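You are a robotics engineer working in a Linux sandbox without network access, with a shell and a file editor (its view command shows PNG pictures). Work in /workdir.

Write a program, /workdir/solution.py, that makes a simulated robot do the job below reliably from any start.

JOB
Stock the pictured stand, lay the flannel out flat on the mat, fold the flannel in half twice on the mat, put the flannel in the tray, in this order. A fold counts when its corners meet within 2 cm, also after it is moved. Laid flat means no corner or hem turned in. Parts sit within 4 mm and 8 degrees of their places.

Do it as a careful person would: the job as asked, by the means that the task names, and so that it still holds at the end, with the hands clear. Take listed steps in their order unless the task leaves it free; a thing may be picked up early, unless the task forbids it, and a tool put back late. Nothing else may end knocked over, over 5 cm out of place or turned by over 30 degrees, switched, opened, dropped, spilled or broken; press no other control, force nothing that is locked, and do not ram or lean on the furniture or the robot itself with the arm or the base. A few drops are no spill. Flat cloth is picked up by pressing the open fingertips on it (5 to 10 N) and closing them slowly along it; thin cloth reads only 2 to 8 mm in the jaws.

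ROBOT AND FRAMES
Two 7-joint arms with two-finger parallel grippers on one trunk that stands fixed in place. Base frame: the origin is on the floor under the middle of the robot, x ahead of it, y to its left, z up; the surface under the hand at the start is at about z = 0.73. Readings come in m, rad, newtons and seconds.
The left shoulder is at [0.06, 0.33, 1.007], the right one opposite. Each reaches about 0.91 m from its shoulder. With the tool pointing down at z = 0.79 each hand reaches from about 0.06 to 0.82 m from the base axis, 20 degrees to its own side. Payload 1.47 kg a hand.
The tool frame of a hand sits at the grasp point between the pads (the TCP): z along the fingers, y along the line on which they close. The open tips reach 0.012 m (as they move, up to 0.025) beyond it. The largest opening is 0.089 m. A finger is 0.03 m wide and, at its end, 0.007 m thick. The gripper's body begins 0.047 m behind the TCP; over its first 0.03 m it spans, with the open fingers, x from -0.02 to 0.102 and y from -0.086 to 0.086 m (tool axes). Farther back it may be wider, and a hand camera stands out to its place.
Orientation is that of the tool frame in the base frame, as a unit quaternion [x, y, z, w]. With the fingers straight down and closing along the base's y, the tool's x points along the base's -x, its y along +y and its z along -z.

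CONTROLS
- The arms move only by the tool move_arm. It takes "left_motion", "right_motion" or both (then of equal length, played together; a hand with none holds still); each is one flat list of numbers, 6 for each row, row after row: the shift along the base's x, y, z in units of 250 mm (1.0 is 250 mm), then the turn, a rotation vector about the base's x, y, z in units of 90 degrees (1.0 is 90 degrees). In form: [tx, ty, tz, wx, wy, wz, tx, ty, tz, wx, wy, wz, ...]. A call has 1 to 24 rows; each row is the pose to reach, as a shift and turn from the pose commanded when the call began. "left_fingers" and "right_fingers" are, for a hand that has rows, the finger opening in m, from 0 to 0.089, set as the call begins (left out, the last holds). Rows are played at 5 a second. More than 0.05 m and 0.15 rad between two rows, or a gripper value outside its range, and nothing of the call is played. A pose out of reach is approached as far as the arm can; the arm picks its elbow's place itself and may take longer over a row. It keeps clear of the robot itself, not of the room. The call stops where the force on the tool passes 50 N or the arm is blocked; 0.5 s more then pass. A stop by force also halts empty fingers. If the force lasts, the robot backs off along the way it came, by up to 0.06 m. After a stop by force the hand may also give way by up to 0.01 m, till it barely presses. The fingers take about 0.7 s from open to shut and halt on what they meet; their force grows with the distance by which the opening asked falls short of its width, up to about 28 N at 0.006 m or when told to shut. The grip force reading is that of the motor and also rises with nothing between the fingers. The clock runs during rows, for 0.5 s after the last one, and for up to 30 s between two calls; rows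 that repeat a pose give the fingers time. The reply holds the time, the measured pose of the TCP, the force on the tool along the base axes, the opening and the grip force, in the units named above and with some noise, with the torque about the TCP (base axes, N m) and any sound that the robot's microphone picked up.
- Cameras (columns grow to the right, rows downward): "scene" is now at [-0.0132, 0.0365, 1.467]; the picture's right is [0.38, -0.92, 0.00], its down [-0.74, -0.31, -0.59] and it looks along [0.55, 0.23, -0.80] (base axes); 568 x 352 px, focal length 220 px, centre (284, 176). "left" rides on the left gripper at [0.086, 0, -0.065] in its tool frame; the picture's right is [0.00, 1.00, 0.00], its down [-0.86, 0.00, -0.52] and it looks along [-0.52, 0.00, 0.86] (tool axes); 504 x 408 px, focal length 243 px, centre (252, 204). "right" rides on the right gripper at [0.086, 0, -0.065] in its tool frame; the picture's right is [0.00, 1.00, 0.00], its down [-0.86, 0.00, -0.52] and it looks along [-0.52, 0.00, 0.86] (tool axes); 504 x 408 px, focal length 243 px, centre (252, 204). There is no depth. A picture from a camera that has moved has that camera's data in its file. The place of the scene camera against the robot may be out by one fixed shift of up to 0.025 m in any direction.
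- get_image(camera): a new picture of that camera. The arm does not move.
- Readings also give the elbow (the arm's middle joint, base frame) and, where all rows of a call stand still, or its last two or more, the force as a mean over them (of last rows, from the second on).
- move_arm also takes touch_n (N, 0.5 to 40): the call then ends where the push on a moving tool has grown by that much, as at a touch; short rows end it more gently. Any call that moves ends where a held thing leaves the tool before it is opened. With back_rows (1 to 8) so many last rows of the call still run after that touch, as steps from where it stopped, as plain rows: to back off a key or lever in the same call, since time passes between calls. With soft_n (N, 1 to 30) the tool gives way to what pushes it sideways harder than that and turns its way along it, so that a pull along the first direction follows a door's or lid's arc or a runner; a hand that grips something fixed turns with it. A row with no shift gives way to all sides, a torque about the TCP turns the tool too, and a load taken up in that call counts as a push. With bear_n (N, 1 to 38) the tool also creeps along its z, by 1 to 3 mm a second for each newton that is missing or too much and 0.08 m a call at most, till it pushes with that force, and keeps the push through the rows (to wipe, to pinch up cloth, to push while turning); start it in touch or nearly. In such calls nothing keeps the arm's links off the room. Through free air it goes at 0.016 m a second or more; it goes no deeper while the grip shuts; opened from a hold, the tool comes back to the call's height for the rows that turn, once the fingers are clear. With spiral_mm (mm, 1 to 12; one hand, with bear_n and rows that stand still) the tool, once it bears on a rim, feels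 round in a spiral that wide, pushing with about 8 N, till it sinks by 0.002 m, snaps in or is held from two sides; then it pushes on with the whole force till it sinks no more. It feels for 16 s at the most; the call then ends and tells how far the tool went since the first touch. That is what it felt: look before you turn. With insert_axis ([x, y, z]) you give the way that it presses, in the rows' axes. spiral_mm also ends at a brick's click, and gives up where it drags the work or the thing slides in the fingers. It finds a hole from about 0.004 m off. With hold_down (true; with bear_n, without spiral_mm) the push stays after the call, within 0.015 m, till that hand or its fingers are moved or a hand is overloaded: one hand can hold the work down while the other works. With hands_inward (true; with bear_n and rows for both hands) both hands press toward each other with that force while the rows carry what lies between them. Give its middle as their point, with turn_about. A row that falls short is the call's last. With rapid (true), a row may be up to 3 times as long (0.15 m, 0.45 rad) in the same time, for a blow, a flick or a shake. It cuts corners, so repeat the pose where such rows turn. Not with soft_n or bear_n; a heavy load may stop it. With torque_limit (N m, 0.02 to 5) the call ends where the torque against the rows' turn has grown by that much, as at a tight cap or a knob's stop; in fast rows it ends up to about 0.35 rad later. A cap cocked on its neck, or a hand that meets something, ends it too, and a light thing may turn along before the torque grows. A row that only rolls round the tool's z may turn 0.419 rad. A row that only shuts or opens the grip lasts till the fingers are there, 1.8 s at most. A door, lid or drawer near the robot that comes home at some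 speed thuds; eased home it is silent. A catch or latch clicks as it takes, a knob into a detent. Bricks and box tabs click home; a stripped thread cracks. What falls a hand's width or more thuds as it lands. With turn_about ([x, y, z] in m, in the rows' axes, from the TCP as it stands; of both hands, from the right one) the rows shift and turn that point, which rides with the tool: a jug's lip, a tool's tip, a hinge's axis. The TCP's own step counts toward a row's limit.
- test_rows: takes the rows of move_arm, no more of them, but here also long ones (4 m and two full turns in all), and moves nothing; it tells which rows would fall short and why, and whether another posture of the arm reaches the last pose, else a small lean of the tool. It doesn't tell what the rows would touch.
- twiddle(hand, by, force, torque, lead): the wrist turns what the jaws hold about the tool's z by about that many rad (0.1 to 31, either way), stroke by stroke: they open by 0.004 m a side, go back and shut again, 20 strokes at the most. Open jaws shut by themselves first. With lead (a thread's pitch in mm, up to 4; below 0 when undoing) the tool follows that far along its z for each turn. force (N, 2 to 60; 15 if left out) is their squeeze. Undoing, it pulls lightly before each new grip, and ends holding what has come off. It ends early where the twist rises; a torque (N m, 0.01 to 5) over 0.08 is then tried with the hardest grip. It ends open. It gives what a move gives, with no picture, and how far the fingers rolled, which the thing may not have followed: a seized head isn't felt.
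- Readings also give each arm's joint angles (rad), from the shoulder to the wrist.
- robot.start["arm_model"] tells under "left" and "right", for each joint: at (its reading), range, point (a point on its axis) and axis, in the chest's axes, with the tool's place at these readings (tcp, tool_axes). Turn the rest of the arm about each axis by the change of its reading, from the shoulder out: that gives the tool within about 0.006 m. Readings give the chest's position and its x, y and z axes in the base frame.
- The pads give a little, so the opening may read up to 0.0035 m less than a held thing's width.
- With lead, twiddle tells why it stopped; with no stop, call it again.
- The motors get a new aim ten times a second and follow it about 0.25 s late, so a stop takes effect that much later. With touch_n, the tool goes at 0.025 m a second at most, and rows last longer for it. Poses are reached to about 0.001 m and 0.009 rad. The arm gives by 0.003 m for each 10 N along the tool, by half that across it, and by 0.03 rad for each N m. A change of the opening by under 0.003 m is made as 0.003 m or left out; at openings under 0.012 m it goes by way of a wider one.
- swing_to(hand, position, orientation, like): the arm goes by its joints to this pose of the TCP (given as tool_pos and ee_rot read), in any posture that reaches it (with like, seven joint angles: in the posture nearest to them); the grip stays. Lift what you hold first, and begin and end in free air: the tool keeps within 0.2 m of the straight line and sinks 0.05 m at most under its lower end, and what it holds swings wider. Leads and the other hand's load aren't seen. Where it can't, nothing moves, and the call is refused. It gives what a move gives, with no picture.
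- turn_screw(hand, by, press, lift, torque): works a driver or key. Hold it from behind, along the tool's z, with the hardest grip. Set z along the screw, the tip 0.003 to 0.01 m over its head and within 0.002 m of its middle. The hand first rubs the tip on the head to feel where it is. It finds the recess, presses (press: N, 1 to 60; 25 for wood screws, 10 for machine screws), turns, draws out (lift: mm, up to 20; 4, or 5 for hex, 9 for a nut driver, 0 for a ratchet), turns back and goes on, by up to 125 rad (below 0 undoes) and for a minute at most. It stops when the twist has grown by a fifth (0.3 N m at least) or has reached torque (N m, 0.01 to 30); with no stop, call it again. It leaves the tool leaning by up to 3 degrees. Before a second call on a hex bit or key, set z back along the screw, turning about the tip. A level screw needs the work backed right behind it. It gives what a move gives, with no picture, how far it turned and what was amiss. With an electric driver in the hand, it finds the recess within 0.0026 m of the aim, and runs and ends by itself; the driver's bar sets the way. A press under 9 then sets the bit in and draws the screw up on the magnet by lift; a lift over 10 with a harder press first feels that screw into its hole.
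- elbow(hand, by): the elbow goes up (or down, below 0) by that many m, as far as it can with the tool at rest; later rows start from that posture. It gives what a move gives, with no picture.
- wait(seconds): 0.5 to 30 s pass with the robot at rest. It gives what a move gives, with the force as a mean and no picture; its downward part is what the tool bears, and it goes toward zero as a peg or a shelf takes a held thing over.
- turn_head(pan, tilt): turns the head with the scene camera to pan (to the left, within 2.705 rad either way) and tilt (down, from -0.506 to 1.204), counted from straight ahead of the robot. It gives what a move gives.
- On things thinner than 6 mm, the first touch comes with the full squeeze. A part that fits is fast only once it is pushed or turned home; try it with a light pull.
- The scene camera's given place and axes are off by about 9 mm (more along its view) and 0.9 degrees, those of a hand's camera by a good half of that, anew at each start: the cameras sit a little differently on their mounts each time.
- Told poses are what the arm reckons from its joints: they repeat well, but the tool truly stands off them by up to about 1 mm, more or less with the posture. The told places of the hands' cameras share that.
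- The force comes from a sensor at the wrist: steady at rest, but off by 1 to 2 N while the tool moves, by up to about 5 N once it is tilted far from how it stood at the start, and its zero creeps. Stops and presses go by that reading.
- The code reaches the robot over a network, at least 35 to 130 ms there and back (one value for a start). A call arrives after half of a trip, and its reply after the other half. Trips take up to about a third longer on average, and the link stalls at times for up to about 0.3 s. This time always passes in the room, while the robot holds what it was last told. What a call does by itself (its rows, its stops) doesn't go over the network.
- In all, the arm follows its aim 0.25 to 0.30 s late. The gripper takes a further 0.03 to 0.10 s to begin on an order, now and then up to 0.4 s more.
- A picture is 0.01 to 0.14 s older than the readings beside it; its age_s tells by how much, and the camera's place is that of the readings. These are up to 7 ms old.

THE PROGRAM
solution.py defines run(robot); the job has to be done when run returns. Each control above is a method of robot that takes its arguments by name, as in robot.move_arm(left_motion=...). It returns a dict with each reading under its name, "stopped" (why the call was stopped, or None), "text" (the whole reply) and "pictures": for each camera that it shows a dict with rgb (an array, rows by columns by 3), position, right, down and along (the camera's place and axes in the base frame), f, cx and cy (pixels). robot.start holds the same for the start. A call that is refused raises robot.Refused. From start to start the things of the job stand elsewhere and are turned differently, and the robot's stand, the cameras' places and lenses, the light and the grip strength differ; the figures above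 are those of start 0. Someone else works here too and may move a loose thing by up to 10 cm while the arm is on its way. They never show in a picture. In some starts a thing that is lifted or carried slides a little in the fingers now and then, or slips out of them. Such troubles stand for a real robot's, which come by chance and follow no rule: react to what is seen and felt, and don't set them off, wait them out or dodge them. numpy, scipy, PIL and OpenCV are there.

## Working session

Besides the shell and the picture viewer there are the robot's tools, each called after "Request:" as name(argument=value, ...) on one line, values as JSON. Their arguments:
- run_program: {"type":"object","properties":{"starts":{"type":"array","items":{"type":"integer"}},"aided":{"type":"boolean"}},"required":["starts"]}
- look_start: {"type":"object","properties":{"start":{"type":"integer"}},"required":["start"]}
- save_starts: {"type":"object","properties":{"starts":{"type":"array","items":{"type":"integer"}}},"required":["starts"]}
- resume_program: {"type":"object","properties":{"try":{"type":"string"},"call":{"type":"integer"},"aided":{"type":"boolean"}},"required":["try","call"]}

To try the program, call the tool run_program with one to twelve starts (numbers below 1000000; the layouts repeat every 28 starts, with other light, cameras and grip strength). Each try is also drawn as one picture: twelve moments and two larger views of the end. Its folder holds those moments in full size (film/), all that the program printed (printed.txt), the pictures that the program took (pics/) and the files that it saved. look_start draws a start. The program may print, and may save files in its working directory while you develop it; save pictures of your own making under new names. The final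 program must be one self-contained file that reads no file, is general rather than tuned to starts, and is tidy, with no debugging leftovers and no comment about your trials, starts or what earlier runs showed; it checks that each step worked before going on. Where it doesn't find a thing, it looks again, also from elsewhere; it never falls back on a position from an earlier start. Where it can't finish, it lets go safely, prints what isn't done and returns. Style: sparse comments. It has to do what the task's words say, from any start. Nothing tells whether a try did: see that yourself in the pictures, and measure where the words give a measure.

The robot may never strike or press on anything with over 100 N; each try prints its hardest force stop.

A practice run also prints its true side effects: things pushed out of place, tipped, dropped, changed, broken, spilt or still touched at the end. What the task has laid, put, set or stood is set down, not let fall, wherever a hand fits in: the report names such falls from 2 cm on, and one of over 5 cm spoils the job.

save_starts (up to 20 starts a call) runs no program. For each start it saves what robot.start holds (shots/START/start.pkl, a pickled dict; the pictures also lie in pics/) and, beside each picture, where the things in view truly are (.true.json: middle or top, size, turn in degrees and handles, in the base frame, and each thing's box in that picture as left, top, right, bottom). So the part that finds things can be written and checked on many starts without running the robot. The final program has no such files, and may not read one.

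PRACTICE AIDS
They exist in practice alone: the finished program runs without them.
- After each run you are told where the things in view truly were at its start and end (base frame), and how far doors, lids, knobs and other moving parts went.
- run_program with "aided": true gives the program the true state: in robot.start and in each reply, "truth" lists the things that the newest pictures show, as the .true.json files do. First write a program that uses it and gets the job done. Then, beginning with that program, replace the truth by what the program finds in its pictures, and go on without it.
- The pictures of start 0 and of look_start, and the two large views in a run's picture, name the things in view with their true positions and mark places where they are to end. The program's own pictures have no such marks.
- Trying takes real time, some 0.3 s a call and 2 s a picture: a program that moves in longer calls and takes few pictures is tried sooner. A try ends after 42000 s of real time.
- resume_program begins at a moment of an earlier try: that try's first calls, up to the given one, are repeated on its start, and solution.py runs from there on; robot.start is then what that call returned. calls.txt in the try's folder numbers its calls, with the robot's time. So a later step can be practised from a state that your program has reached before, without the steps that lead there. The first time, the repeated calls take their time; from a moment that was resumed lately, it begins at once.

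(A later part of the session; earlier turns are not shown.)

Request:
run_program(starts=[421,425,429,422,426,438,435,443,431,420,428,440], aided=true)

```text
start 421: the program ran to its end; ended at 523 s after 334 calls; force stops 0; side effects: none; picture: runs/060_start421/film.png
truly, at the start (base frame, m): polishing stand middle [0.6, 0.567, 0.751], turned 71.0 degrees; wax tin middle [0.384, 0.608, 0.756], turned 141.0 degrees; buffing block middle [0.365, 0.518, 0.759], turned -33.0 degrees; rouge bar middle [0.282, 0.482, 0.767], turned 13.0 degrees; wax tin lid middle [0.298, 0.602, 0.745], turned -105.0 degrees; flannel middle [0.48, 0.206, 0.754], its own corners [[0.367, 0.249, 0.739], [0.41, 0.186, 0.731], [0.529, 0.117, 0.736], [0.544, 0.308, 0.732]], 19% lying open; mat top [0.45, 0.195, 0.73], turned -90.0 degrees; cloth tray top [0.414, -0.075, 0.734], turned -67.0 degrees; tray middle [0.414, -0.075, 0.741], turned -67.0 degrees; polishing board middle [0.428, 0.519, 0.735], turned -95.0 degrees; leaflet middle [0.816, 0.274, 0.863], turned -79.0 degrees
truly, at the end (base frame, m): polishing stand middle [0.554, 0.529, 0.751], turned 71.0 degrees; wax tin middle [0.384, 0.608, 0.756], turned 141.0 degrees; buffing block middle [0.365, 0.518, 0.759], turned -33.0 degrees; rouge bar middle [0.282, 0.482, 0.767], turned 13.0 degrees; wax tin lid middle [0.298, 0.602, 0.745], turned -105.0 degrees; flannel middle [0.407, -0.118, 0.737], its own corners [[0.48, -0.194, 0.743], [0.486, -0.189, 0.743], [0.484, -0.207, 0.744], [0.479, -0.203, 0.74]], 28% lying open; mat top [0.45, 0.195, 0.73], turned -90.0 degrees; cloth tray top [0.414, -0.114, 0.734], turned -89.0 degrees; polishing board middle [0.428, 0.519, 0.735], turned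 -95.0 degrees; tray middle [0.414, -0.114, 0.741], turned -89.0 degrees
flat 2.3 g2.0 g3.5 o0.86  z1,1,1,6 >0 t=172
flat 2.2 g2.9 g2.9 curl14.6shear0.7c3[-10,0,14]b5 o0.99  z12,15,1,14 >0 t=247
flat 0.9 g2.9 g2.9 curl3.5shear1.7c0[-1,1,1]b6 o0.98  z1,1,9,5 >1 t=321
fold1 g2.4,2.4 o0.52 P5,12 z2,1,1,7 >2 t=367
fold2 g3.5 Q1 slid in39/33 dy29/26 g9.7 shut in37/34 dy14/11 g4.4 hang[129, 134, 135, 122] dx[130, 132, 129, 110] dy[-29, -27, -32, -35] v11 o0.27 A23 z7,5,4,7 >3 t=452
stow g4.0,6.4 hang[134, 140, 144, 140] dx[128, 134, 133, 127] dy[-7, -2, -20, -17] v0 o0.28 A18 z13,13,14,10 >4 t=523
end t=523

start 425: the program ran to its end; ended at 450 s after 291 calls; force stops 0; side effects: none; picture: runs/060_start425/film.png
truly, at the start (base frame, m): polishing stand middle [0.535, 0.43, 0.751], turned -170.0 degrees; wax tin middle [0.579, 0.63, 0.756], turned -79.0 degrees; buffing block middle [0.313, 0.527, 0.759], turned -60.0 degrees; rouge bar middle [0.378, 0.465, 0.767], turned 94.0 degrees; wax tin lid middle [0.324, 0.616, 0.745], turned 105.0 degrees; flannel middle [0.459, 0.189, 0.75], its own corners [[0.328, 0.223, 0.74], [0.369, 0.171, 0.731], [0.485, 0.108, 0.731], [0.504, 0.307, 0.731]], 28% lying open; mat top [0.45, 0.195, 0.73], turned -90.0 degrees; cloth tray top [0.404, -0.158, 0.734], turned -117.0 degrees; tray middle [0.404, -0.158, 0.741], turned -117.0 degrees; polishing board middle [0.444, 0.544, 0.735], turned -96.0 degrees
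truly, at the end (base frame, m): polishing stand middle [0.515, 0.466, 0.751], turned 179.0 degrees; wax tin middle [0.579, 0.63, 0.756], turned -79.0 degrees; buffing block middle [0.313, 0.527, 0.759], turned -60.0 degrees; rouge bar middle [0.378, 0.465, 0.767], turned 94.0 degrees; wax tin lid middle [0.324, 0.616, 0.745], turned 105.0 degrees; flannel middle [0.393, -0.171, 0.738], its own corners [[0.434, -0.273, 0.74], [0.442, -0.267, 0.735], [0.434, -0.28, 0.737], [0.437, -0.273, 0.738]], 27% lying open; mat top [0.45, 0.195, 0.73], turned -90.0 degrees; cloth tray top [0.406, -0.176, 0.734], turned -112.0 degrees; tray middle [0.406, -0.176, 0.741], turned -112.0 degrees; polishing board middle [0.444, 0.544, 0.735], turned -96.0 degrees
flat 2.7 g1.6 g2.9 curl3.4shear11.0c1[-2,3,4]b7 o0.98  z3,4,1,1 >0 t=164
flat 0.5 g2.9 g2.9 curl1.9shear0.9c0[-2,4,1]b3 o0.99  z1,9,11,11 >1 t=240
fold1 g2.3,2.3 o0.53 P5,16 z2,13,1,1 >2 t=291
fold2 g3.6 Q1 slid in29/26 dy31/31 g9.2 shut in27/23 dy31/32 g4.0 hang[144, 152, 155, 135] dx[146, 150, 148, 130] dy[-17, -13, -16, -19] v11 o0.26 A21 z4,1,1,2 >3 t=377
stow g4.3,4.9 hang[132, 136, 139, 147] dx[115, 118, 115, 123] dy[-56, -56, -62, -50] v1 o0.27 A15 z10,5,7,8 >4 t=450
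end t=450

start 429: the program ran to its end; ended at 773 s after 490 calls; force stops 0; side effects: none; picture: runs/060_start429/film.png
truly, at the start (base frame, m): polishing stand middle [0.544, 0.441, 0.751], turned 112.0 degrees; wax tin middle [0.351, 0.54, 0.756], turned 143.0 degrees; buffing block middle [0.47, 0.633, 0.759], turned -161.0 degrees; rouge bar middle [0.32, 0.615, 0.767], turned -33.0 degrees; wax tin lid middle [0.262, 0.484, 0.743], turned 64.0 degrees; flannel middle [0.437, 0.196, 0.755], its own corners [[0.329, 0.242, 0.745], [0.361, 0.18, 0.731], [0.507, 0.123, 0.731], [0.498, 0.309, 0.731]], 18% lying open; mat top [0.45, 0.195, 0.73], turned -90.0 degrees; cloth tray top [0.412, -0.164, 0.734], turned -92.0 degrees; leaflet middle [0.727, 0.088, 0.863], turned -75.0 degrees; polishing board middle [0.435, 0.534, 0.735], turned -86.0 degrees; tray middle [0.412, -0.164, 0.741], turned -92.0 degrees
truly, at the end (base frame, m): polishing stand middle [0.518, 0.489, 0.751], turned 157.0 degrees; wax tin middle [0.351, 0.54, 0.756], turned 143.0 degrees; buffing block middle [0.47, 0.633, 0.759], turned -161.0 degrees; rouge bar middle [0.321, 0.615, 0.767], turned -33.0 degrees; wax tin lid middle [0.262, 0.484, 0.743], turned 64.0 degrees; flannel middle [0.405, -0.166, 0.738], its own corners [[0.48, -0.244, 0.744], [0.483, -0.24, 0.735], [0.485, -0.248, 0.736], [0.486, -0.241, 0.739]], 26% lying open; mat top [0.45, 0.195, 0.73], turned -90.0 degrees; cloth tray top [0.412, -0.164, 0.734], turned -92.0 degrees; polishing board middle [0.435, 0.534, 0.735], turned -86.0 degrees; tray middle [0.412, -0.164, 0.741], turned -92.0 degrees
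flat 2.2 o0.18  z15,1,1,1 >0 t=136
flat 2.3 g4.1 g2.7 o0.63  z13,4,2,-8 >0 t=210
flat 2.6 g2.7 o0.64  z12,3,3,-4 >0 t=246
flat 3.5 g2.7 o0.65  z12,3,4,-4 >0 t=282
flat 3.6 g2.7 g2.7 o0.95  z3,12,8,12 >0 t=357
flat 0.7 g3.1 g2.7 curl8.0shear6.1c1[-3,4,10]b7 o0.97  z6,10,5,1 >0 t=439
flat 0.2 g2.7 g2.0 curl2.9shear6.3c0[1,4,1]b5 o1.00  z1,1,11,10 >1 t=519
fold1 g2.4,2.4 o0.50 P5,8 z8,5,3,1 >2 t=566
fold2 g4.1 Q1 slid in32/30 dy29/30 g8.8 shut in35/34 dy24/24 g4.8 hang[134, 139, 139, 137] dx[134, 136, 134, 127] dy[-27, -25, -29, -24] v11 o0.27 A13 z12,1,2,4 >3 t=652
stow g4.1,13.3 o0.25 A11 z11,1,3,4 >3 t=695
stow g3.7,6.8 hang[131, 140, 142, 141] dx[130, 136, 135, 133] dy[-11, -8, -15, -7] v1 o0.26 A10 z14,5,6,9 >4 t=773
end t=773

start 422: the program ran to its end; ended at 473 s after 301 calls; force stops 0; side effects: none; picture: runs/060_start422/film.png
truly, at the start (base frame, m): polishing stand middle [0.593, 0.573, 0.751], turned -136.0 degrees; wax tin middle [0.395, 0.549, 0.756], turned -3.0 degrees; buffing block middle [0.39, 0.421, 0.756], turned -62.0 degrees; rouge bar middle [0.267, 0.687, 0.741], turned 5.0 degrees; wax tin lid middle [0.273, 0.496, 0.745], turned 4.0 degrees; flannel middle [0.453, 0.226, 0.751], its own corners [[0.32, 0.219, 0.733], [0.379, 0.179, 0.731], [0.519, 0.161, 0.731], [0.471, 0.356, 0.731]], 28% lying open; mat top [0.45, 0.195, 0.73], turned -90.0 degrees; cloth tray top [0.437, -0.099, 0.734], turned -80.0 degrees; tray middle [0.437, -0.099, 0.741], turned -80.0 degrees
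truly, at the end (base frame, m): polishing stand middle [0.528, 0.563, 0.751], turned -124.0 degrees; wax tin middle [0.395, 0.549, 0.756], turned -3.0 degrees; buffing block middle [0.39, 0.421, 0.756], turned -62.0 degrees; rouge bar middle [0.267, 0.687, 0.741], turned 5.0 degrees; wax tin lid middle [0.273, 0.496, 0.745], turned 4.0 degrees; flannel middle [0.428, -0.14, 0.737], its own corners [[0.508, -0.214, 0.74], [0.505, -0.215, 0.735], [0.512, -0.219, 0.737], [0.511, -0.213, 0.738]], 26% lying open; mat top [0.45, 0.195, 0.73], turned -90.0 degrees; cloth tray top [0.438, -0.136, 0.734], turned -89.0 degrees; polishing board middle [0.428, 0.541, 0.735], turned -89.0 degrees; tray middle [0.438, -0.136, 0.741], turned -89.0 degrees
flat 2.8 g2.1 g2.8 curl3.7shear12.5c1[-2,2,5]b6 o0.98  z1,5,1,1 >0 t=192
flat 0.7 g2.8 g2.8 curl0.3shear2.6c0[-2,2,1]b4 o0.98  z1,9,11,11 >1 t=268
fold1 g2.3,2.3 o0.50 P4,15 z2,13,1,1 >2 t=315
fold2 g3.7 Q2 slid in44/42 dy32/33 g10.3 shut in44/42 dy31/31 g5.3 hang[128, 132, 138, 121] dx[125, 127, 129, 111] dy[-26, -24, -24, -28] v11 o0.27 A18 z4,1,1,3 >3 t=397
stow g4.4,4.4 hang[134, 143, 146, 144] dx[130, 135, 137, 129] dy[-9, -7, -13, -9] v1 o0.26 A8 z10,5,7,8 >4 t=472
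end t=472

start 426: the program ran to its end; ended at 513 s after 335 calls; force stops 0; side effects: none; picture: runs/060_start426/film.png
truly, at the start (base frame, m): polishing stand middle [0.565, 0.591, 0.751], turned 142.0 degrees; wax tin middle [0.28, 0.513, 0.756], turned 150.0 degrees; buffing block middle [0.259, 0.671, 0.753], turned 108.0 degrees; rouge bar middle [0.494, 0.421, 0.757], turned 19.0 degrees; wax tin lid middle [0.391, 0.469, 0.745], turned 96.0 degrees; flannel middle [0.454, 0.212, 0.752], its own corners [[0.323, 0.209, 0.735], [0.383, 0.177, 0.731], [0.542, 0.162, 0.731], [0.477, 0.338, 0.732]], 20% lying open; mat top [0.45, 0.195, 0.73], turned -90.0 degrees; cloth tray top [0.416, -0.117, 0.734], turned -98.0 degrees; tray middle [0.416, -0.117, 0.741], turned -98.0 degrees; polishing board middle [0.431, 0.544, 0.735], turned -91.0 degrees
truly, at the end (base frame, m): polishing stand middle [0.532, 0.562, 0.751], turned 119.0 degrees; wax tin middle [0.28, 0.513, 0.756], turned 150.0 degrees; buffing block middle [0.259, 0.671, 0.753], turned 108.0 degrees; rouge bar middle [0.494, 0.421, 0.757], turned 19.0 degrees; wax tin lid middle [0.391, 0.469, 0.745], turned 96.0 degrees; flannel middle [0.407, -0.142, 0.738], its own corners [[0.482, -0.223, 0.74], [0.497, -0.209, 0.737], [0.496, -0.216, 0.735], [0.477, -0.221, 0.739]], 28% lying open; mat top [0.45, 0.195, 0.73], turned -90.0 degrees; cloth tray top [0.418, -0.144, 0.734], turned -90.0 degrees; polishing board middle [0.431, 0.544, 0.735], turned -91.0 degrees; tray middle [0.418, -0.144, 0.741], turned -90.0 degrees
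flat 2.0 g1.6 g3.2 o0.86  z1,4,1,1 >0 t=158
flat 3.6 g2.9 g2.0 o0.96  z10,28,4,12 >0 t=232
flat 1.7 g2.9 g2.9 curl0.4shear2.9c0[0,0,1]b5 o1.00  z1,17,6,4 >1 t=307
fold1 g2.3,2.3 o0.52 P6,12 z1,1,4,6 >2 t=353
fold2 g4.3 Q2 slid in43/38 dy32/28 g9.5 shut in44/37 dy30/28 g4.3 hang[131, 138, 143, 120] dx[126, 132, 130, 109] dy[-28, -21, -24, -29] v01 o0.27 A26 z3,2,1,6 >3 t=442
stow g4.3,4.0 hang[132, 149, 151, 132] dx[132, 147, 146, 127] dy[-12, 2, -5, -10] v0 o0.28 A23 z10,7,5,9 >4 t=513
end t=513

start 438: the program ran to its end; ended at 436 s after 289 calls; force stops 0; side effects: none; picture: runs/060_start438/film.png
truly, at the start (base frame, m): polishing stand middle [0.533, 0.454, 0.751], turned -91.0 degrees; wax tin middle [0.566, 0.621, 0.756], turned 124.0 degrees; buffing block middle [0.302, 0.535, 0.759], turned 95.0 degrees; rouge bar middle [0.363, 0.501, 0.767], turned -136.0 degrees; wax tin lid middle [0.304, 0.61, 0.745], turned 61.0 degrees; flannel middle [0.51, 0.175, 0.753], its own corners [[0.413, 0.238, 0.731], [0.435, 0.162, 0.731], [0.571, 0.091, 0.731], [0.58, 0.275, 0.731]], 20% lying open; mat top [0.45, 0.195, 0.73], turned -90.0 degrees; cloth tray top [0.469, -0.055, 0.734], turned -108.0 degrees; tray middle [0.469, -0.055, 0.741], turned -108.0 degrees; polishing board middle [0.425, 0.54, 0.735], turned -90.0 degrees
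truly, at the end (base frame, m): polishing stand middle [0.465, 0.52, 0.751], turned -91.0 degrees; wax tin middle [0.566, 0.621, 0.756], turned 124.0 degrees; buffing block middle [0.302, 0.535, 0.759], turned 95.0 degrees; rouge bar middle [0.363, 0.501, 0.767], turned -136.0 degrees; wax tin lid middle [0.304, 0.61, 0.745], turned 61.0 degrees; flannel middle [0.463, -0.099, 0.738], its own corners [[0.543, -0.172, 0.746], [0.54, -0.173, 0.737], [0.546, -0.179, 0.74], [0.547, -0.171, 0.742]], 26% lying open; mat top [0.45, 0.195, 0.73], turned -90.0 degrees; cloth tray top [0.473, -0.094, 0.734], turned -90.0 degrees; polishing board middle [0.425, 0.54, 0.735], turned -90.0 degrees; tray middle [0.473, -0.094, 0.741], turned -90.0 degrees
flat 2.7 g3.6 g2.9 o0.73  z1,4,1,13 >0 t=166
flat 1.6 g2.9 g2.9 curl0.6shear6.1c0[0,2,1]b9 o1.00  z1,1,10,6 >1 t=243
fold1 g2.5,2.5 o0.53 P7,8 z7,5,1,1 >2 t=288
fold2 g3.6 Q2 slid in44/43 dy34/33 g10.4 shut in43/41 dy34/33 g4.7 hang[127, 133, 136, 124] dx[125, 127, 127, 110] dy[-25, -24, -27, -28] v11 o0.26 A20 z12,1,4,6 >3 t=366
stow g3.6,6.1 hang[140, 149, 150, 149] dx[130, 135, 134, 127] dy[-7, -6, -14, -8] v1 o0.26 A10 z16,7,10,12 >4 t=436
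end t=436

start 435: the program ran to its end; ended at 447 s after 293 calls; force stops 0; side effects: none; picture: runs/060_start435/film.png
truly, at the start (base frame, m): polishing stand middle [0.6, 0.54, 0.751], turned 39.0 degrees; wax tin middle [0.442, 0.63, 0.756], turned -46.0 degrees; buffing block middle [0.332, 0.449, 0.755], turned 58.0 degrees; rouge bar middle [0.363, 0.568, 0.767], turned 170.0 degrees; wax tin lid middle [0.422, 0.529, 0.745], turned -180.0 degrees; flannel middle [0.496, 0.232, 0.753], its own corners [[0.376, 0.248, 0.744], [0.426, 0.194, 0.731], [0.583, 0.182, 0.731], [0.514, 0.351, 0.731]], 19% lying open; mat top [0.45, 0.195, 0.73], turned -90.0 degrees; cloth tray top [0.367, -0.178, 0.734], turned -97.0 degrees; polishing board middle [0.437, 0.549, 0.735], turned -105.0 degrees; leaflet middle [0.775, 0.095, 0.863], turned -79.0 degrees; tray middle [0.367, -0.178, 0.741], turned -97.0 degrees
truly, at the end (base frame, m): polishing stand middle [0.567, 0.537, 0.751], turned 63.0 degrees; wax tin middle [0.442, 0.63, 0.756], turned -46.0 degrees; buffing block middle [0.332, 0.449, 0.755], turned 58.0 degrees; rouge bar middle [0.363, 0.568, 0.767], turned 170.0 degrees; wax tin lid middle [0.422, 0.529, 0.745], turned -180.0 degrees; flannel middle [0.358, -0.183, 0.737], its own corners [[0.417, -0.275, 0.735], [0.425, -0.278, 0.737], [0.429, -0.269, 0.739], [0.423, -0.268, 0.74]], 27% lying open; mat top [0.45, 0.195, 0.73], turned -90.0 degrees; cloth tray top [0.367, -0.178, 0.734], turned -97.0 degrees; tray middle [0.367, -0.178, 0.741], turned -97.0 degrees; polishing board middle [0.437, 0.549, 0.735], turned -105.0 degrees
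flat 2.4 g1.6 g2.9 o0.83  z1,9,1,31 >0 t=175
flat 1.7 g2.9 g2.9 curl2.6shear3.1c3[3,-1,1]b4 o0.98  z9,9,1,1 >1 t=245
fold1 g2.3,2.3 o0.50 P9,11 z11,1,1,4 >2 t=294
fold2 g3.6 Q3 slid in49/49 dy34/33 g9.2 shut in49/49 dy32/31 g4.0 hang[133, 150, 146, 132] dx[130, 143, 137, 123] dy[-25, -23, -23, -27] v11 o0.27 A21 z1,1,3,6 >3 t=378
stow g4.3,4.9 hang[139, 152, 151, 146] dx[127, 134, 130, 121] dy[-27, -29, -38, -34] v1 o0.27 A14 z5,7,9,10 >4 t=447
end t=447

start 443: the program ran to its end; ended at 439 s after 295 calls; force stops 0; side effects: none; picture: runs/060_start443/film.png
truly, at the start (base frame, m): polishing stand middle [0.568, 0.613, 0.751], turned -121.0 degrees; wax tin middle [0.424, 0.594, 0.756], turned -88.0 degrees; rouge bar middle [0.511, 0.458, 0.767], turned -78.0 degrees; wax tin lid middle [0.414, 0.446, 0.745], turned 60.0 degrees; flannel middle [0.475, 0.246, 0.749], its own corners [[0.331, 0.265, 0.745], [0.385, 0.204, 0.731], [0.553, 0.174, 0.731], [0.542, 0.38, 0.731]], 28% lying open; mat top [0.45, 0.195, 0.73], turned -90.0 degrees; cloth tray top [0.397, -0.074, 0.734], turned -59.0 degrees; polishing board middle [0.43, 0.544, 0.735], turned -88.0 degrees; tray middle [0.397, -0.074, 0.741], turned -59.0 degrees; leaflet middle [0.807, 0.265, 0.863], turned -99.0 degrees
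truly, at the end (base frame, m): polishing stand middle [0.52, 0.576, 0.751], turned -132.0 degrees; wax tin middle [0.424, 0.594, 0.756], turned -88.0 degrees; buffing block middle [0.254, 0.454, 0.756], turned -148.0 degrees; rouge bar middle [0.511, 0.458, 0.767], turned -78.0 degrees; wax tin lid middle [0.414, 0.446, 0.745], turned 60.0 degrees; flannel middle [0.389, -0.114, 0.737], its own corners [[0.475, -0.185, 0.738], [0.478, -0.176, 0.735], [0.486, -0.177, 0.737], [0.487, -0.165, 0.738]], 27% lying open; mat top [0.45, 0.195, 0.73], turned -90.0 degrees; cloth tray top [0.401, -0.115, 0.734], turned -82.0 degrees; polishing board middle [0.43, 0.544, 0.735], turned -88.0 degrees; tray middle [0.401, -0.115, 0.741], turned -82.0 degrees
flat 3.0 g1.6 g2.9 curl3.9shear13.8c1[-3,3,5]b6 o0.96  z1,5,1,1 >0 t=165
flat 0.7 g2.9 g2.3 curl4.5shear5.9c0[-2,1,1]b4 o0.99  z1,15,13,11 >1 t=236
fold1 g2.3,2.3 o0.52 P8,21 z2,17,1,1 >2 t=281
fold2 g3.6 Q3 slid in53/51 dy36/35 g9.2 shut in48/50 dy37/34 g4.0 hang[137, 144, 147, 125] dx[129, 134, 132, 112] dy[-27, -19, -23, -27] v11 o0.27 A24 z4,1,1,2 >3 t=366
stow g4.0,4.4 hang[134, 152, 152, 146] dx[130, 142, 141, 133] dy[5, 26, 14, 16] v1 o0.27 A23 z8,5,7,8 >4 t=439
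end t=439

start 431: the program ran to its end; ended at 525 s after 340 calls; force stops 0; side effects: none; picture: runs/060_start431/film.png
truly, at the start (base frame, m): polishing stand middle [0.487, 0.754, 0.75], turned -57.0 degrees; wax tin middle [0.304, 0.59, 0.756], turned 176.0 degrees; buffing block middle [0.504, 0.589, 0.759], turned 116.0 degrees; rouge bar middle [0.262, 0.78, 0.741], turned 178.0 degrees; wax tin lid middle [0.326, 0.724, 0.745], turned 113.0 degrees; flannel middle [0.538, 0.325, 0.753], its own corners [[0.417, 0.348, 0.745], [0.469, 0.295, 0.731], [0.631, 0.265, 0.731], [0.558, 0.435, 0.735]], 19% lying open; mat top [0.45, 0.295, 0.73], turned -90.0 degrees; cloth tray top [0.47, 0.02, 0.734], turned -80.0 degrees; tray middle [0.47, 0.02, 0.741], turned -80.0 degrees; leaflet middle [0.796, 0.318, 0.863], turned -103.0 degrees
truly, at the end (base frame, m): polishing stand middle [0.484, 0.711, 0.751], turned -8.0 degrees; wax tin middle [0.304, 0.59, 0.756], turned 176.0 degrees; buffing block middle [0.504, 0.589, 0.759], turned 116.0 degrees; rouge bar middle [0.262, 0.78, 0.741], turned 178.0 degrees; wax tin lid middle [0.326, 0.724, 0.745], turned 113.0 degrees; flannel middle [0.461, -0.015, 0.738], its own corners [[0.54, -0.092, 0.735], [0.545, -0.088, 0.736], [0.547, -0.09, 0.74], [0.541, -0.089, 0.742]], 27% lying open; mat top [0.45, 0.295, 0.73], turned -90.0 degrees; cloth tray top [0.472, -0.018, 0.734], turned -90.0 degrees; polishing board middle [0.425, 0.64, 0.735], turned -90.0 degrees; tray middle [0.472, -0.018, 0.741], turned -90.0 degrees
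flat 5.7 g0.0 g1.6 o0.21  z7,1,1,4 >0 t=175
flat 2.2 g12.4 g3.6 o0.76  z1,8,1,2 >0 t=242
flat 2.0 g2.9 g2.9 curl4.8shear2.0c3[-3,-2,4]b3 o1.00  z10,9,1,4 >1 t=318
fold1 g2.3,2.3 o0.50 P7,10 z10,1,3,4 >2 t=364
fold2 g3.6 Q3 slid in50/51 dy34/34 g9.2 shut in45/48 dy35/34 g4.9 hang[128, 143, 142, 138] dx[133, 138, 136, 128] dy[-22, -23, -19, -25] v11 o0.27 A11 z1,2,6,10 >3 t=451
stow g4.9,5.6 hang[137, 151, 150, 148] dx[138, 146, 144, 138] dy[3, 3, 4, 0] v1 o0.27 A9 z5,6,10,12 >4 t=525
end t=525

start 420: the program ran to its end; ended at 697 s after 427 calls; force stops 0; side effects: none; picture: runs/060_start420/film.png
truly, at the start (base frame, m): polishing stand middle [0.632, 0.645, 0.751], turned -30.0 degrees; wax tin middle [0.445, 0.584, 0.756], turned -62.0 degrees; buffing block middle [0.362, 0.487, 0.756], turned -48.0 degrees; rouge bar middle [0.512, 0.53, 0.767], turned 122.0 degrees; wax tin lid middle [0.323, 0.665, 0.745], turned 9.0 degrees; flannel middle [0.484, 0.218, 0.748], its own corners [[0.351, 0.205, 0.731], [0.416, 0.176, 0.731], [0.568, 0.163, 0.731], [0.491, 0.354, 0.731]], 30% lying open; mat top [0.5, 0.245, 0.73], turned -90.0 degrees; cloth tray top [0.451, -0.131, 0.734], turned -93.0 degrees; tray middle [0.451, -0.131, 0.741], turned -93.0 degrees; polishing board middle [0.478, 0.598, 0.735], turned -93.0 degrees
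truly, at the end (base frame, m): polishing stand middle [0.559, 0.644, 0.751], turned -31.0 degrees; wax tin middle [0.445, 0.584, 0.756], turned -62.0 degrees; buffing block middle [0.362, 0.487, 0.756], turned -48.0 degrees; rouge bar middle [0.512, 0.53, 0.767], turned 122.0 degrees; wax tin lid middle [0.323, 0.665, 0.745], turned 9.0 degrees; flannel middle [0.44, -0.134, 0.738], its own corners [[0.507, -0.219, 0.74], [0.51, -0.219, 0.735], [0.522, -0.218, 0.737], [0.525, -0.204, 0.739]], 27% lying open; mat top [0.5, 0.245, 0.73], turned -90.0 degrees; cloth tray top [0.451, -0.131, 0.734], turned -93.0 degrees; tray middle [0.451, -0.131, 0.741], turned -93.0 degrees; polishing board middle [0.478, 0.598, 0.735], turned -93.0 degrees
flat 3.5 g2.6 g2.6 o0.86  z3,13,1,1 >0 t=147
flat 1.2 g3.3 g2.6 o0.92  z10,12,1,1 >0 t=225
flat 1.1 g2.6 g2.6 curl2.4shear3.2c0[-3,0,2]b10 o1.00  z2,3,12,10 >0 t=313
flat 0.5 g2.6 g2.0 curl7.6shear8.8c1[-3,6,9]b3 o1.00  z10,9,1,1 >0 t=395
flat 0.7 g2.3 g2.6 curl2.4shear4.0c0[1,3,1]b3 o1.00  z1,9,11,5 >1 t=483
fold1 g2.3,2.3 o0.50 P11,12 z1,10,1,1 >2 t=531
fold2 g3.6 Q4 slid in36/30 dy31/30 g9.2 shut in35/30 dy29/28 g4.3 hang[132, 145, 150, 129] dx[127, 137, 136, 113] dy[-28, -17, -21, -30] v01 o0.26 A27 z4,3,1,3 >3 t=619
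stow g4.0,4.0 hang[133, 152, 152, 146] dx[128, 146, 142, 131] dy[-21, -6, -20, -21] v0 o0.27 A23 z10,5,7,9 >4 t=697
end t=697

start 428: the program ran to its end; ended at 584 s after 383 calls; force stops 0; side effects: none; picture: runs/060_start428/film.png
truly, at the start (base frame, m): polishing stand middle [0.594, 0.54, 0.751], turned 161.0 degrees; wax tin middle [0.401, 0.611, 0.756], turned 171.0 degrees; buffing block middle [0.494, 0.675, 0.759], turned -61.0 degrees; rouge bar middle [0.456, 0.588, 0.767], turned 164.0 degrees; wax tin lid middle [0.368, 0.471, 0.742], turned -12.0 degrees; flannel middle [0.471, 0.216, 0.753], its own corners [[0.352, 0.258, 0.746], [0.387, 0.207, 0.731], [0.538, 0.13, 0.731], [0.542, 0.331, 0.733]], 21% lying open; mat top [0.45, 0.245, 0.73], turned -90.0 degrees; cloth tray top [0.461, -0.056, 0.734], turned -122.0 degrees; tray middle [0.461, -0.056, 0.741], turned -122.0 degrees; polishing board middle [0.425, 0.59, 0.735], turned -90.0 degrees
truly, at the end (base frame, m): polishing stand middle [0.505, 0.52, 0.751], turned -176.0 degrees; wax tin middle [0.401, 0.611, 0.756], turned 171.0 degrees; buffing block middle [0.494, 0.675, 0.759], turned -61.0 degrees; rouge bar middle [0.456, 0.588, 0.767], turned 164.0 degrees; wax tin lid middle [0.368, 0.471, 0.742], turned -12.0 degrees; flannel middle [0.452, -0.092, 0.737], its own corners [[0.519, -0.18, 0.735], [0.526, -0.178, 0.735], [0.526, -0.175, 0.737], [0.515, -0.173, 0.752]], 26% lying open; mat top [0.45, 0.245, 0.73], turned -90.0 degrees; cloth tray top [0.462, -0.095, 0.734], turned -99.0 degrees; polishing board middle [0.425, 0.59, 0.735], turned -90.0 degrees; tray middle [0.462, -0.095, 0.741], turned -99.0 degrees
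flat 2.4 g1.6 g3.5 o0.82  z1,5,1,1 >0 t=160
flat 2.1 g2.7 g2.7 curl8.5shear5.1c3[-8,4,12]b9 o1.00  z8,10,5,12 >0 t=233
flat 1.8 g2.4 g2.7 o1.00  z1,2,1,5 >0 t=306
flat 1.7 g2.7 g2.4 curl8.5shear1.6c3[-7,7,11]b4 o1.00  z15,15,9,11 >1 t=383
fold1 g2.4,2.4 o0.49 P15,16 z14,1,1,15 >2 t=429
fold2 g4.1 Q4 slid in38/34 dy25/24 g9.2 shut in37/34 dy23/22 g4.3 hang[128, 135, 135, 127] dx[122, 126, 123, 116] dy[-24, -27, -26, -30] v11 o0.26 A18 z1,1,2,17 >3 t=513
stow g4.1,5.7 hang[136, 151, 152, 148] dx[130, 141, 142, 135] dy[-20, -21, -23, -25] v1 o0.26 A21 z5,5,7,22 >4 t=584
end t=584

start 440: the program ran to its end; ended at 756 s after 462 calls; force stops 0; side effects: none; picture: runs/060_start440/film.png
truly, at the start (base frame, m): polishing stand middle [0.584, 0.56, 0.751], turned -155.0 degrees; wax tin middle [0.371, 0.534, 0.756], turned -71.0 degrees; rouge bar middle [0.439, 0.495, 0.767], turned -153.0 degrees; wax tin lid middle [0.321, 0.637, 0.745], turned -55.0 degrees; flannel middle [0.498, 0.24, 0.753], its own corners [[0.38, 0.257, 0.75], [0.433, 0.208, 0.731], [0.575, 0.162, 0.731], [0.505, 0.355, 0.733]], 19% lying open; mat top [0.45, 0.195, 0.73], turned -90.0 degrees; cloth tray top [0.433, -0.137, 0.734], turned -88.0 degrees; polishing board middle [0.426, 0.554, 0.735], turned -92.0 degrees; tray middle [0.433, -0.137, 0.741], turned -88.0 degrees; leaflet middle [0.8, 0.307, 0.863], turned -90.0 degrees
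truly, at the end (base frame, m): polishing stand middle [0.557, 0.559, 0.751], turned -97.0 degrees; wax tin middle [0.371, 0.534, 0.756], turned -71.0 degrees; buffing block middle [0.244, 0.544, 0.755], turned -102.0 degrees; rouge bar middle [0.439, 0.495, 0.767], turned -153.0 degrees; wax tin lid middle [0.321, 0.637, 0.745], turned -55.0 degrees; flannel middle [0.429, -0.136, 0.738], its own corners [[0.508, -0.209, 0.748], [0.5, -0.203, 0.743], [0.524, -0.201, 0.749], [0.526, -0.191, 0.749]], 27% lying open; mat top [0.45, 0.195, 0.73], turned -90.0 degrees; cloth tray top [0.433, -0.137, 0.734], turned -88.0 degrees; polishing board middle [0.426, 0.554, 0.735], turned -92.0 degrees; tray middle [0.433, -0.137, 0.741], turned -88.0 degrees
flat 2.2 g1.6 g3.6 o0.85  z2,1,1,1 >0 t=157
flat 1.6 g2.9 g3.1 o0.88  z1,18,7,11 >0 t=232
flat 0.8 g2.9 g2.9 curl9.5shear5.8c1[-12,5,13]b14 o0.98  z13,13,3,8 >0 t=306
flat 2.6 g2.3 g11.2 curl3.0shear1.5c0[-1,-1,1]b10 o1.00  z1,1,9,5 >0 t=383
flat 0.7 g2.9 g2.9 curl9.0shear2.8c1[-5,6,12]b11 o1.00  z15,12,1,8 >0 t=466
flat 2.2 g2.9 g2.9 curl2.4shear2.7c0[-1,1,1]b9 o1.00  z1,1,12,4 >1 t=548
fold1 g2.3,2.3 o0.52 P5,14 z1,4,1,1 >2 t=597
fold2 g3.6 Q4 slid in35/27 dy33/33 g8.8 shut in35/27 dy29/31 g3.9 hang[134, 148, 152, 128] dx[130, 143, 143, 113] dy[-26, -15, -17, -18] v01 o0.26 A30 z14,10,14,14 >3 t=684
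stow g3.6,3.9 hang[132, 152, 152, 131] dx[132, 149, 147, 123] dy[-1, 16, 5, 4] v0 o0.27 A29 z18,13,19,19 >4 t=756
end t=756
```

```bash
cd /workdir; ls; wc -l src/* dev/nest.py dev/exp_c7.py
```

```text
dev
pics
runs
shots
solution.py
src
start0
view
   286 src/10_core.py
   127 src/20_view.py
   342 src/25_shape.py
   131 src/28_bench.py
   434 src/30_stand.py
   162 src/40_outline.py
   121 src/45_room.py
   637 src/50_cloth.py
    22 src/90_main.py
    27 dev/nest.py
    89 dev/exp_c7.py
  2378 total
```

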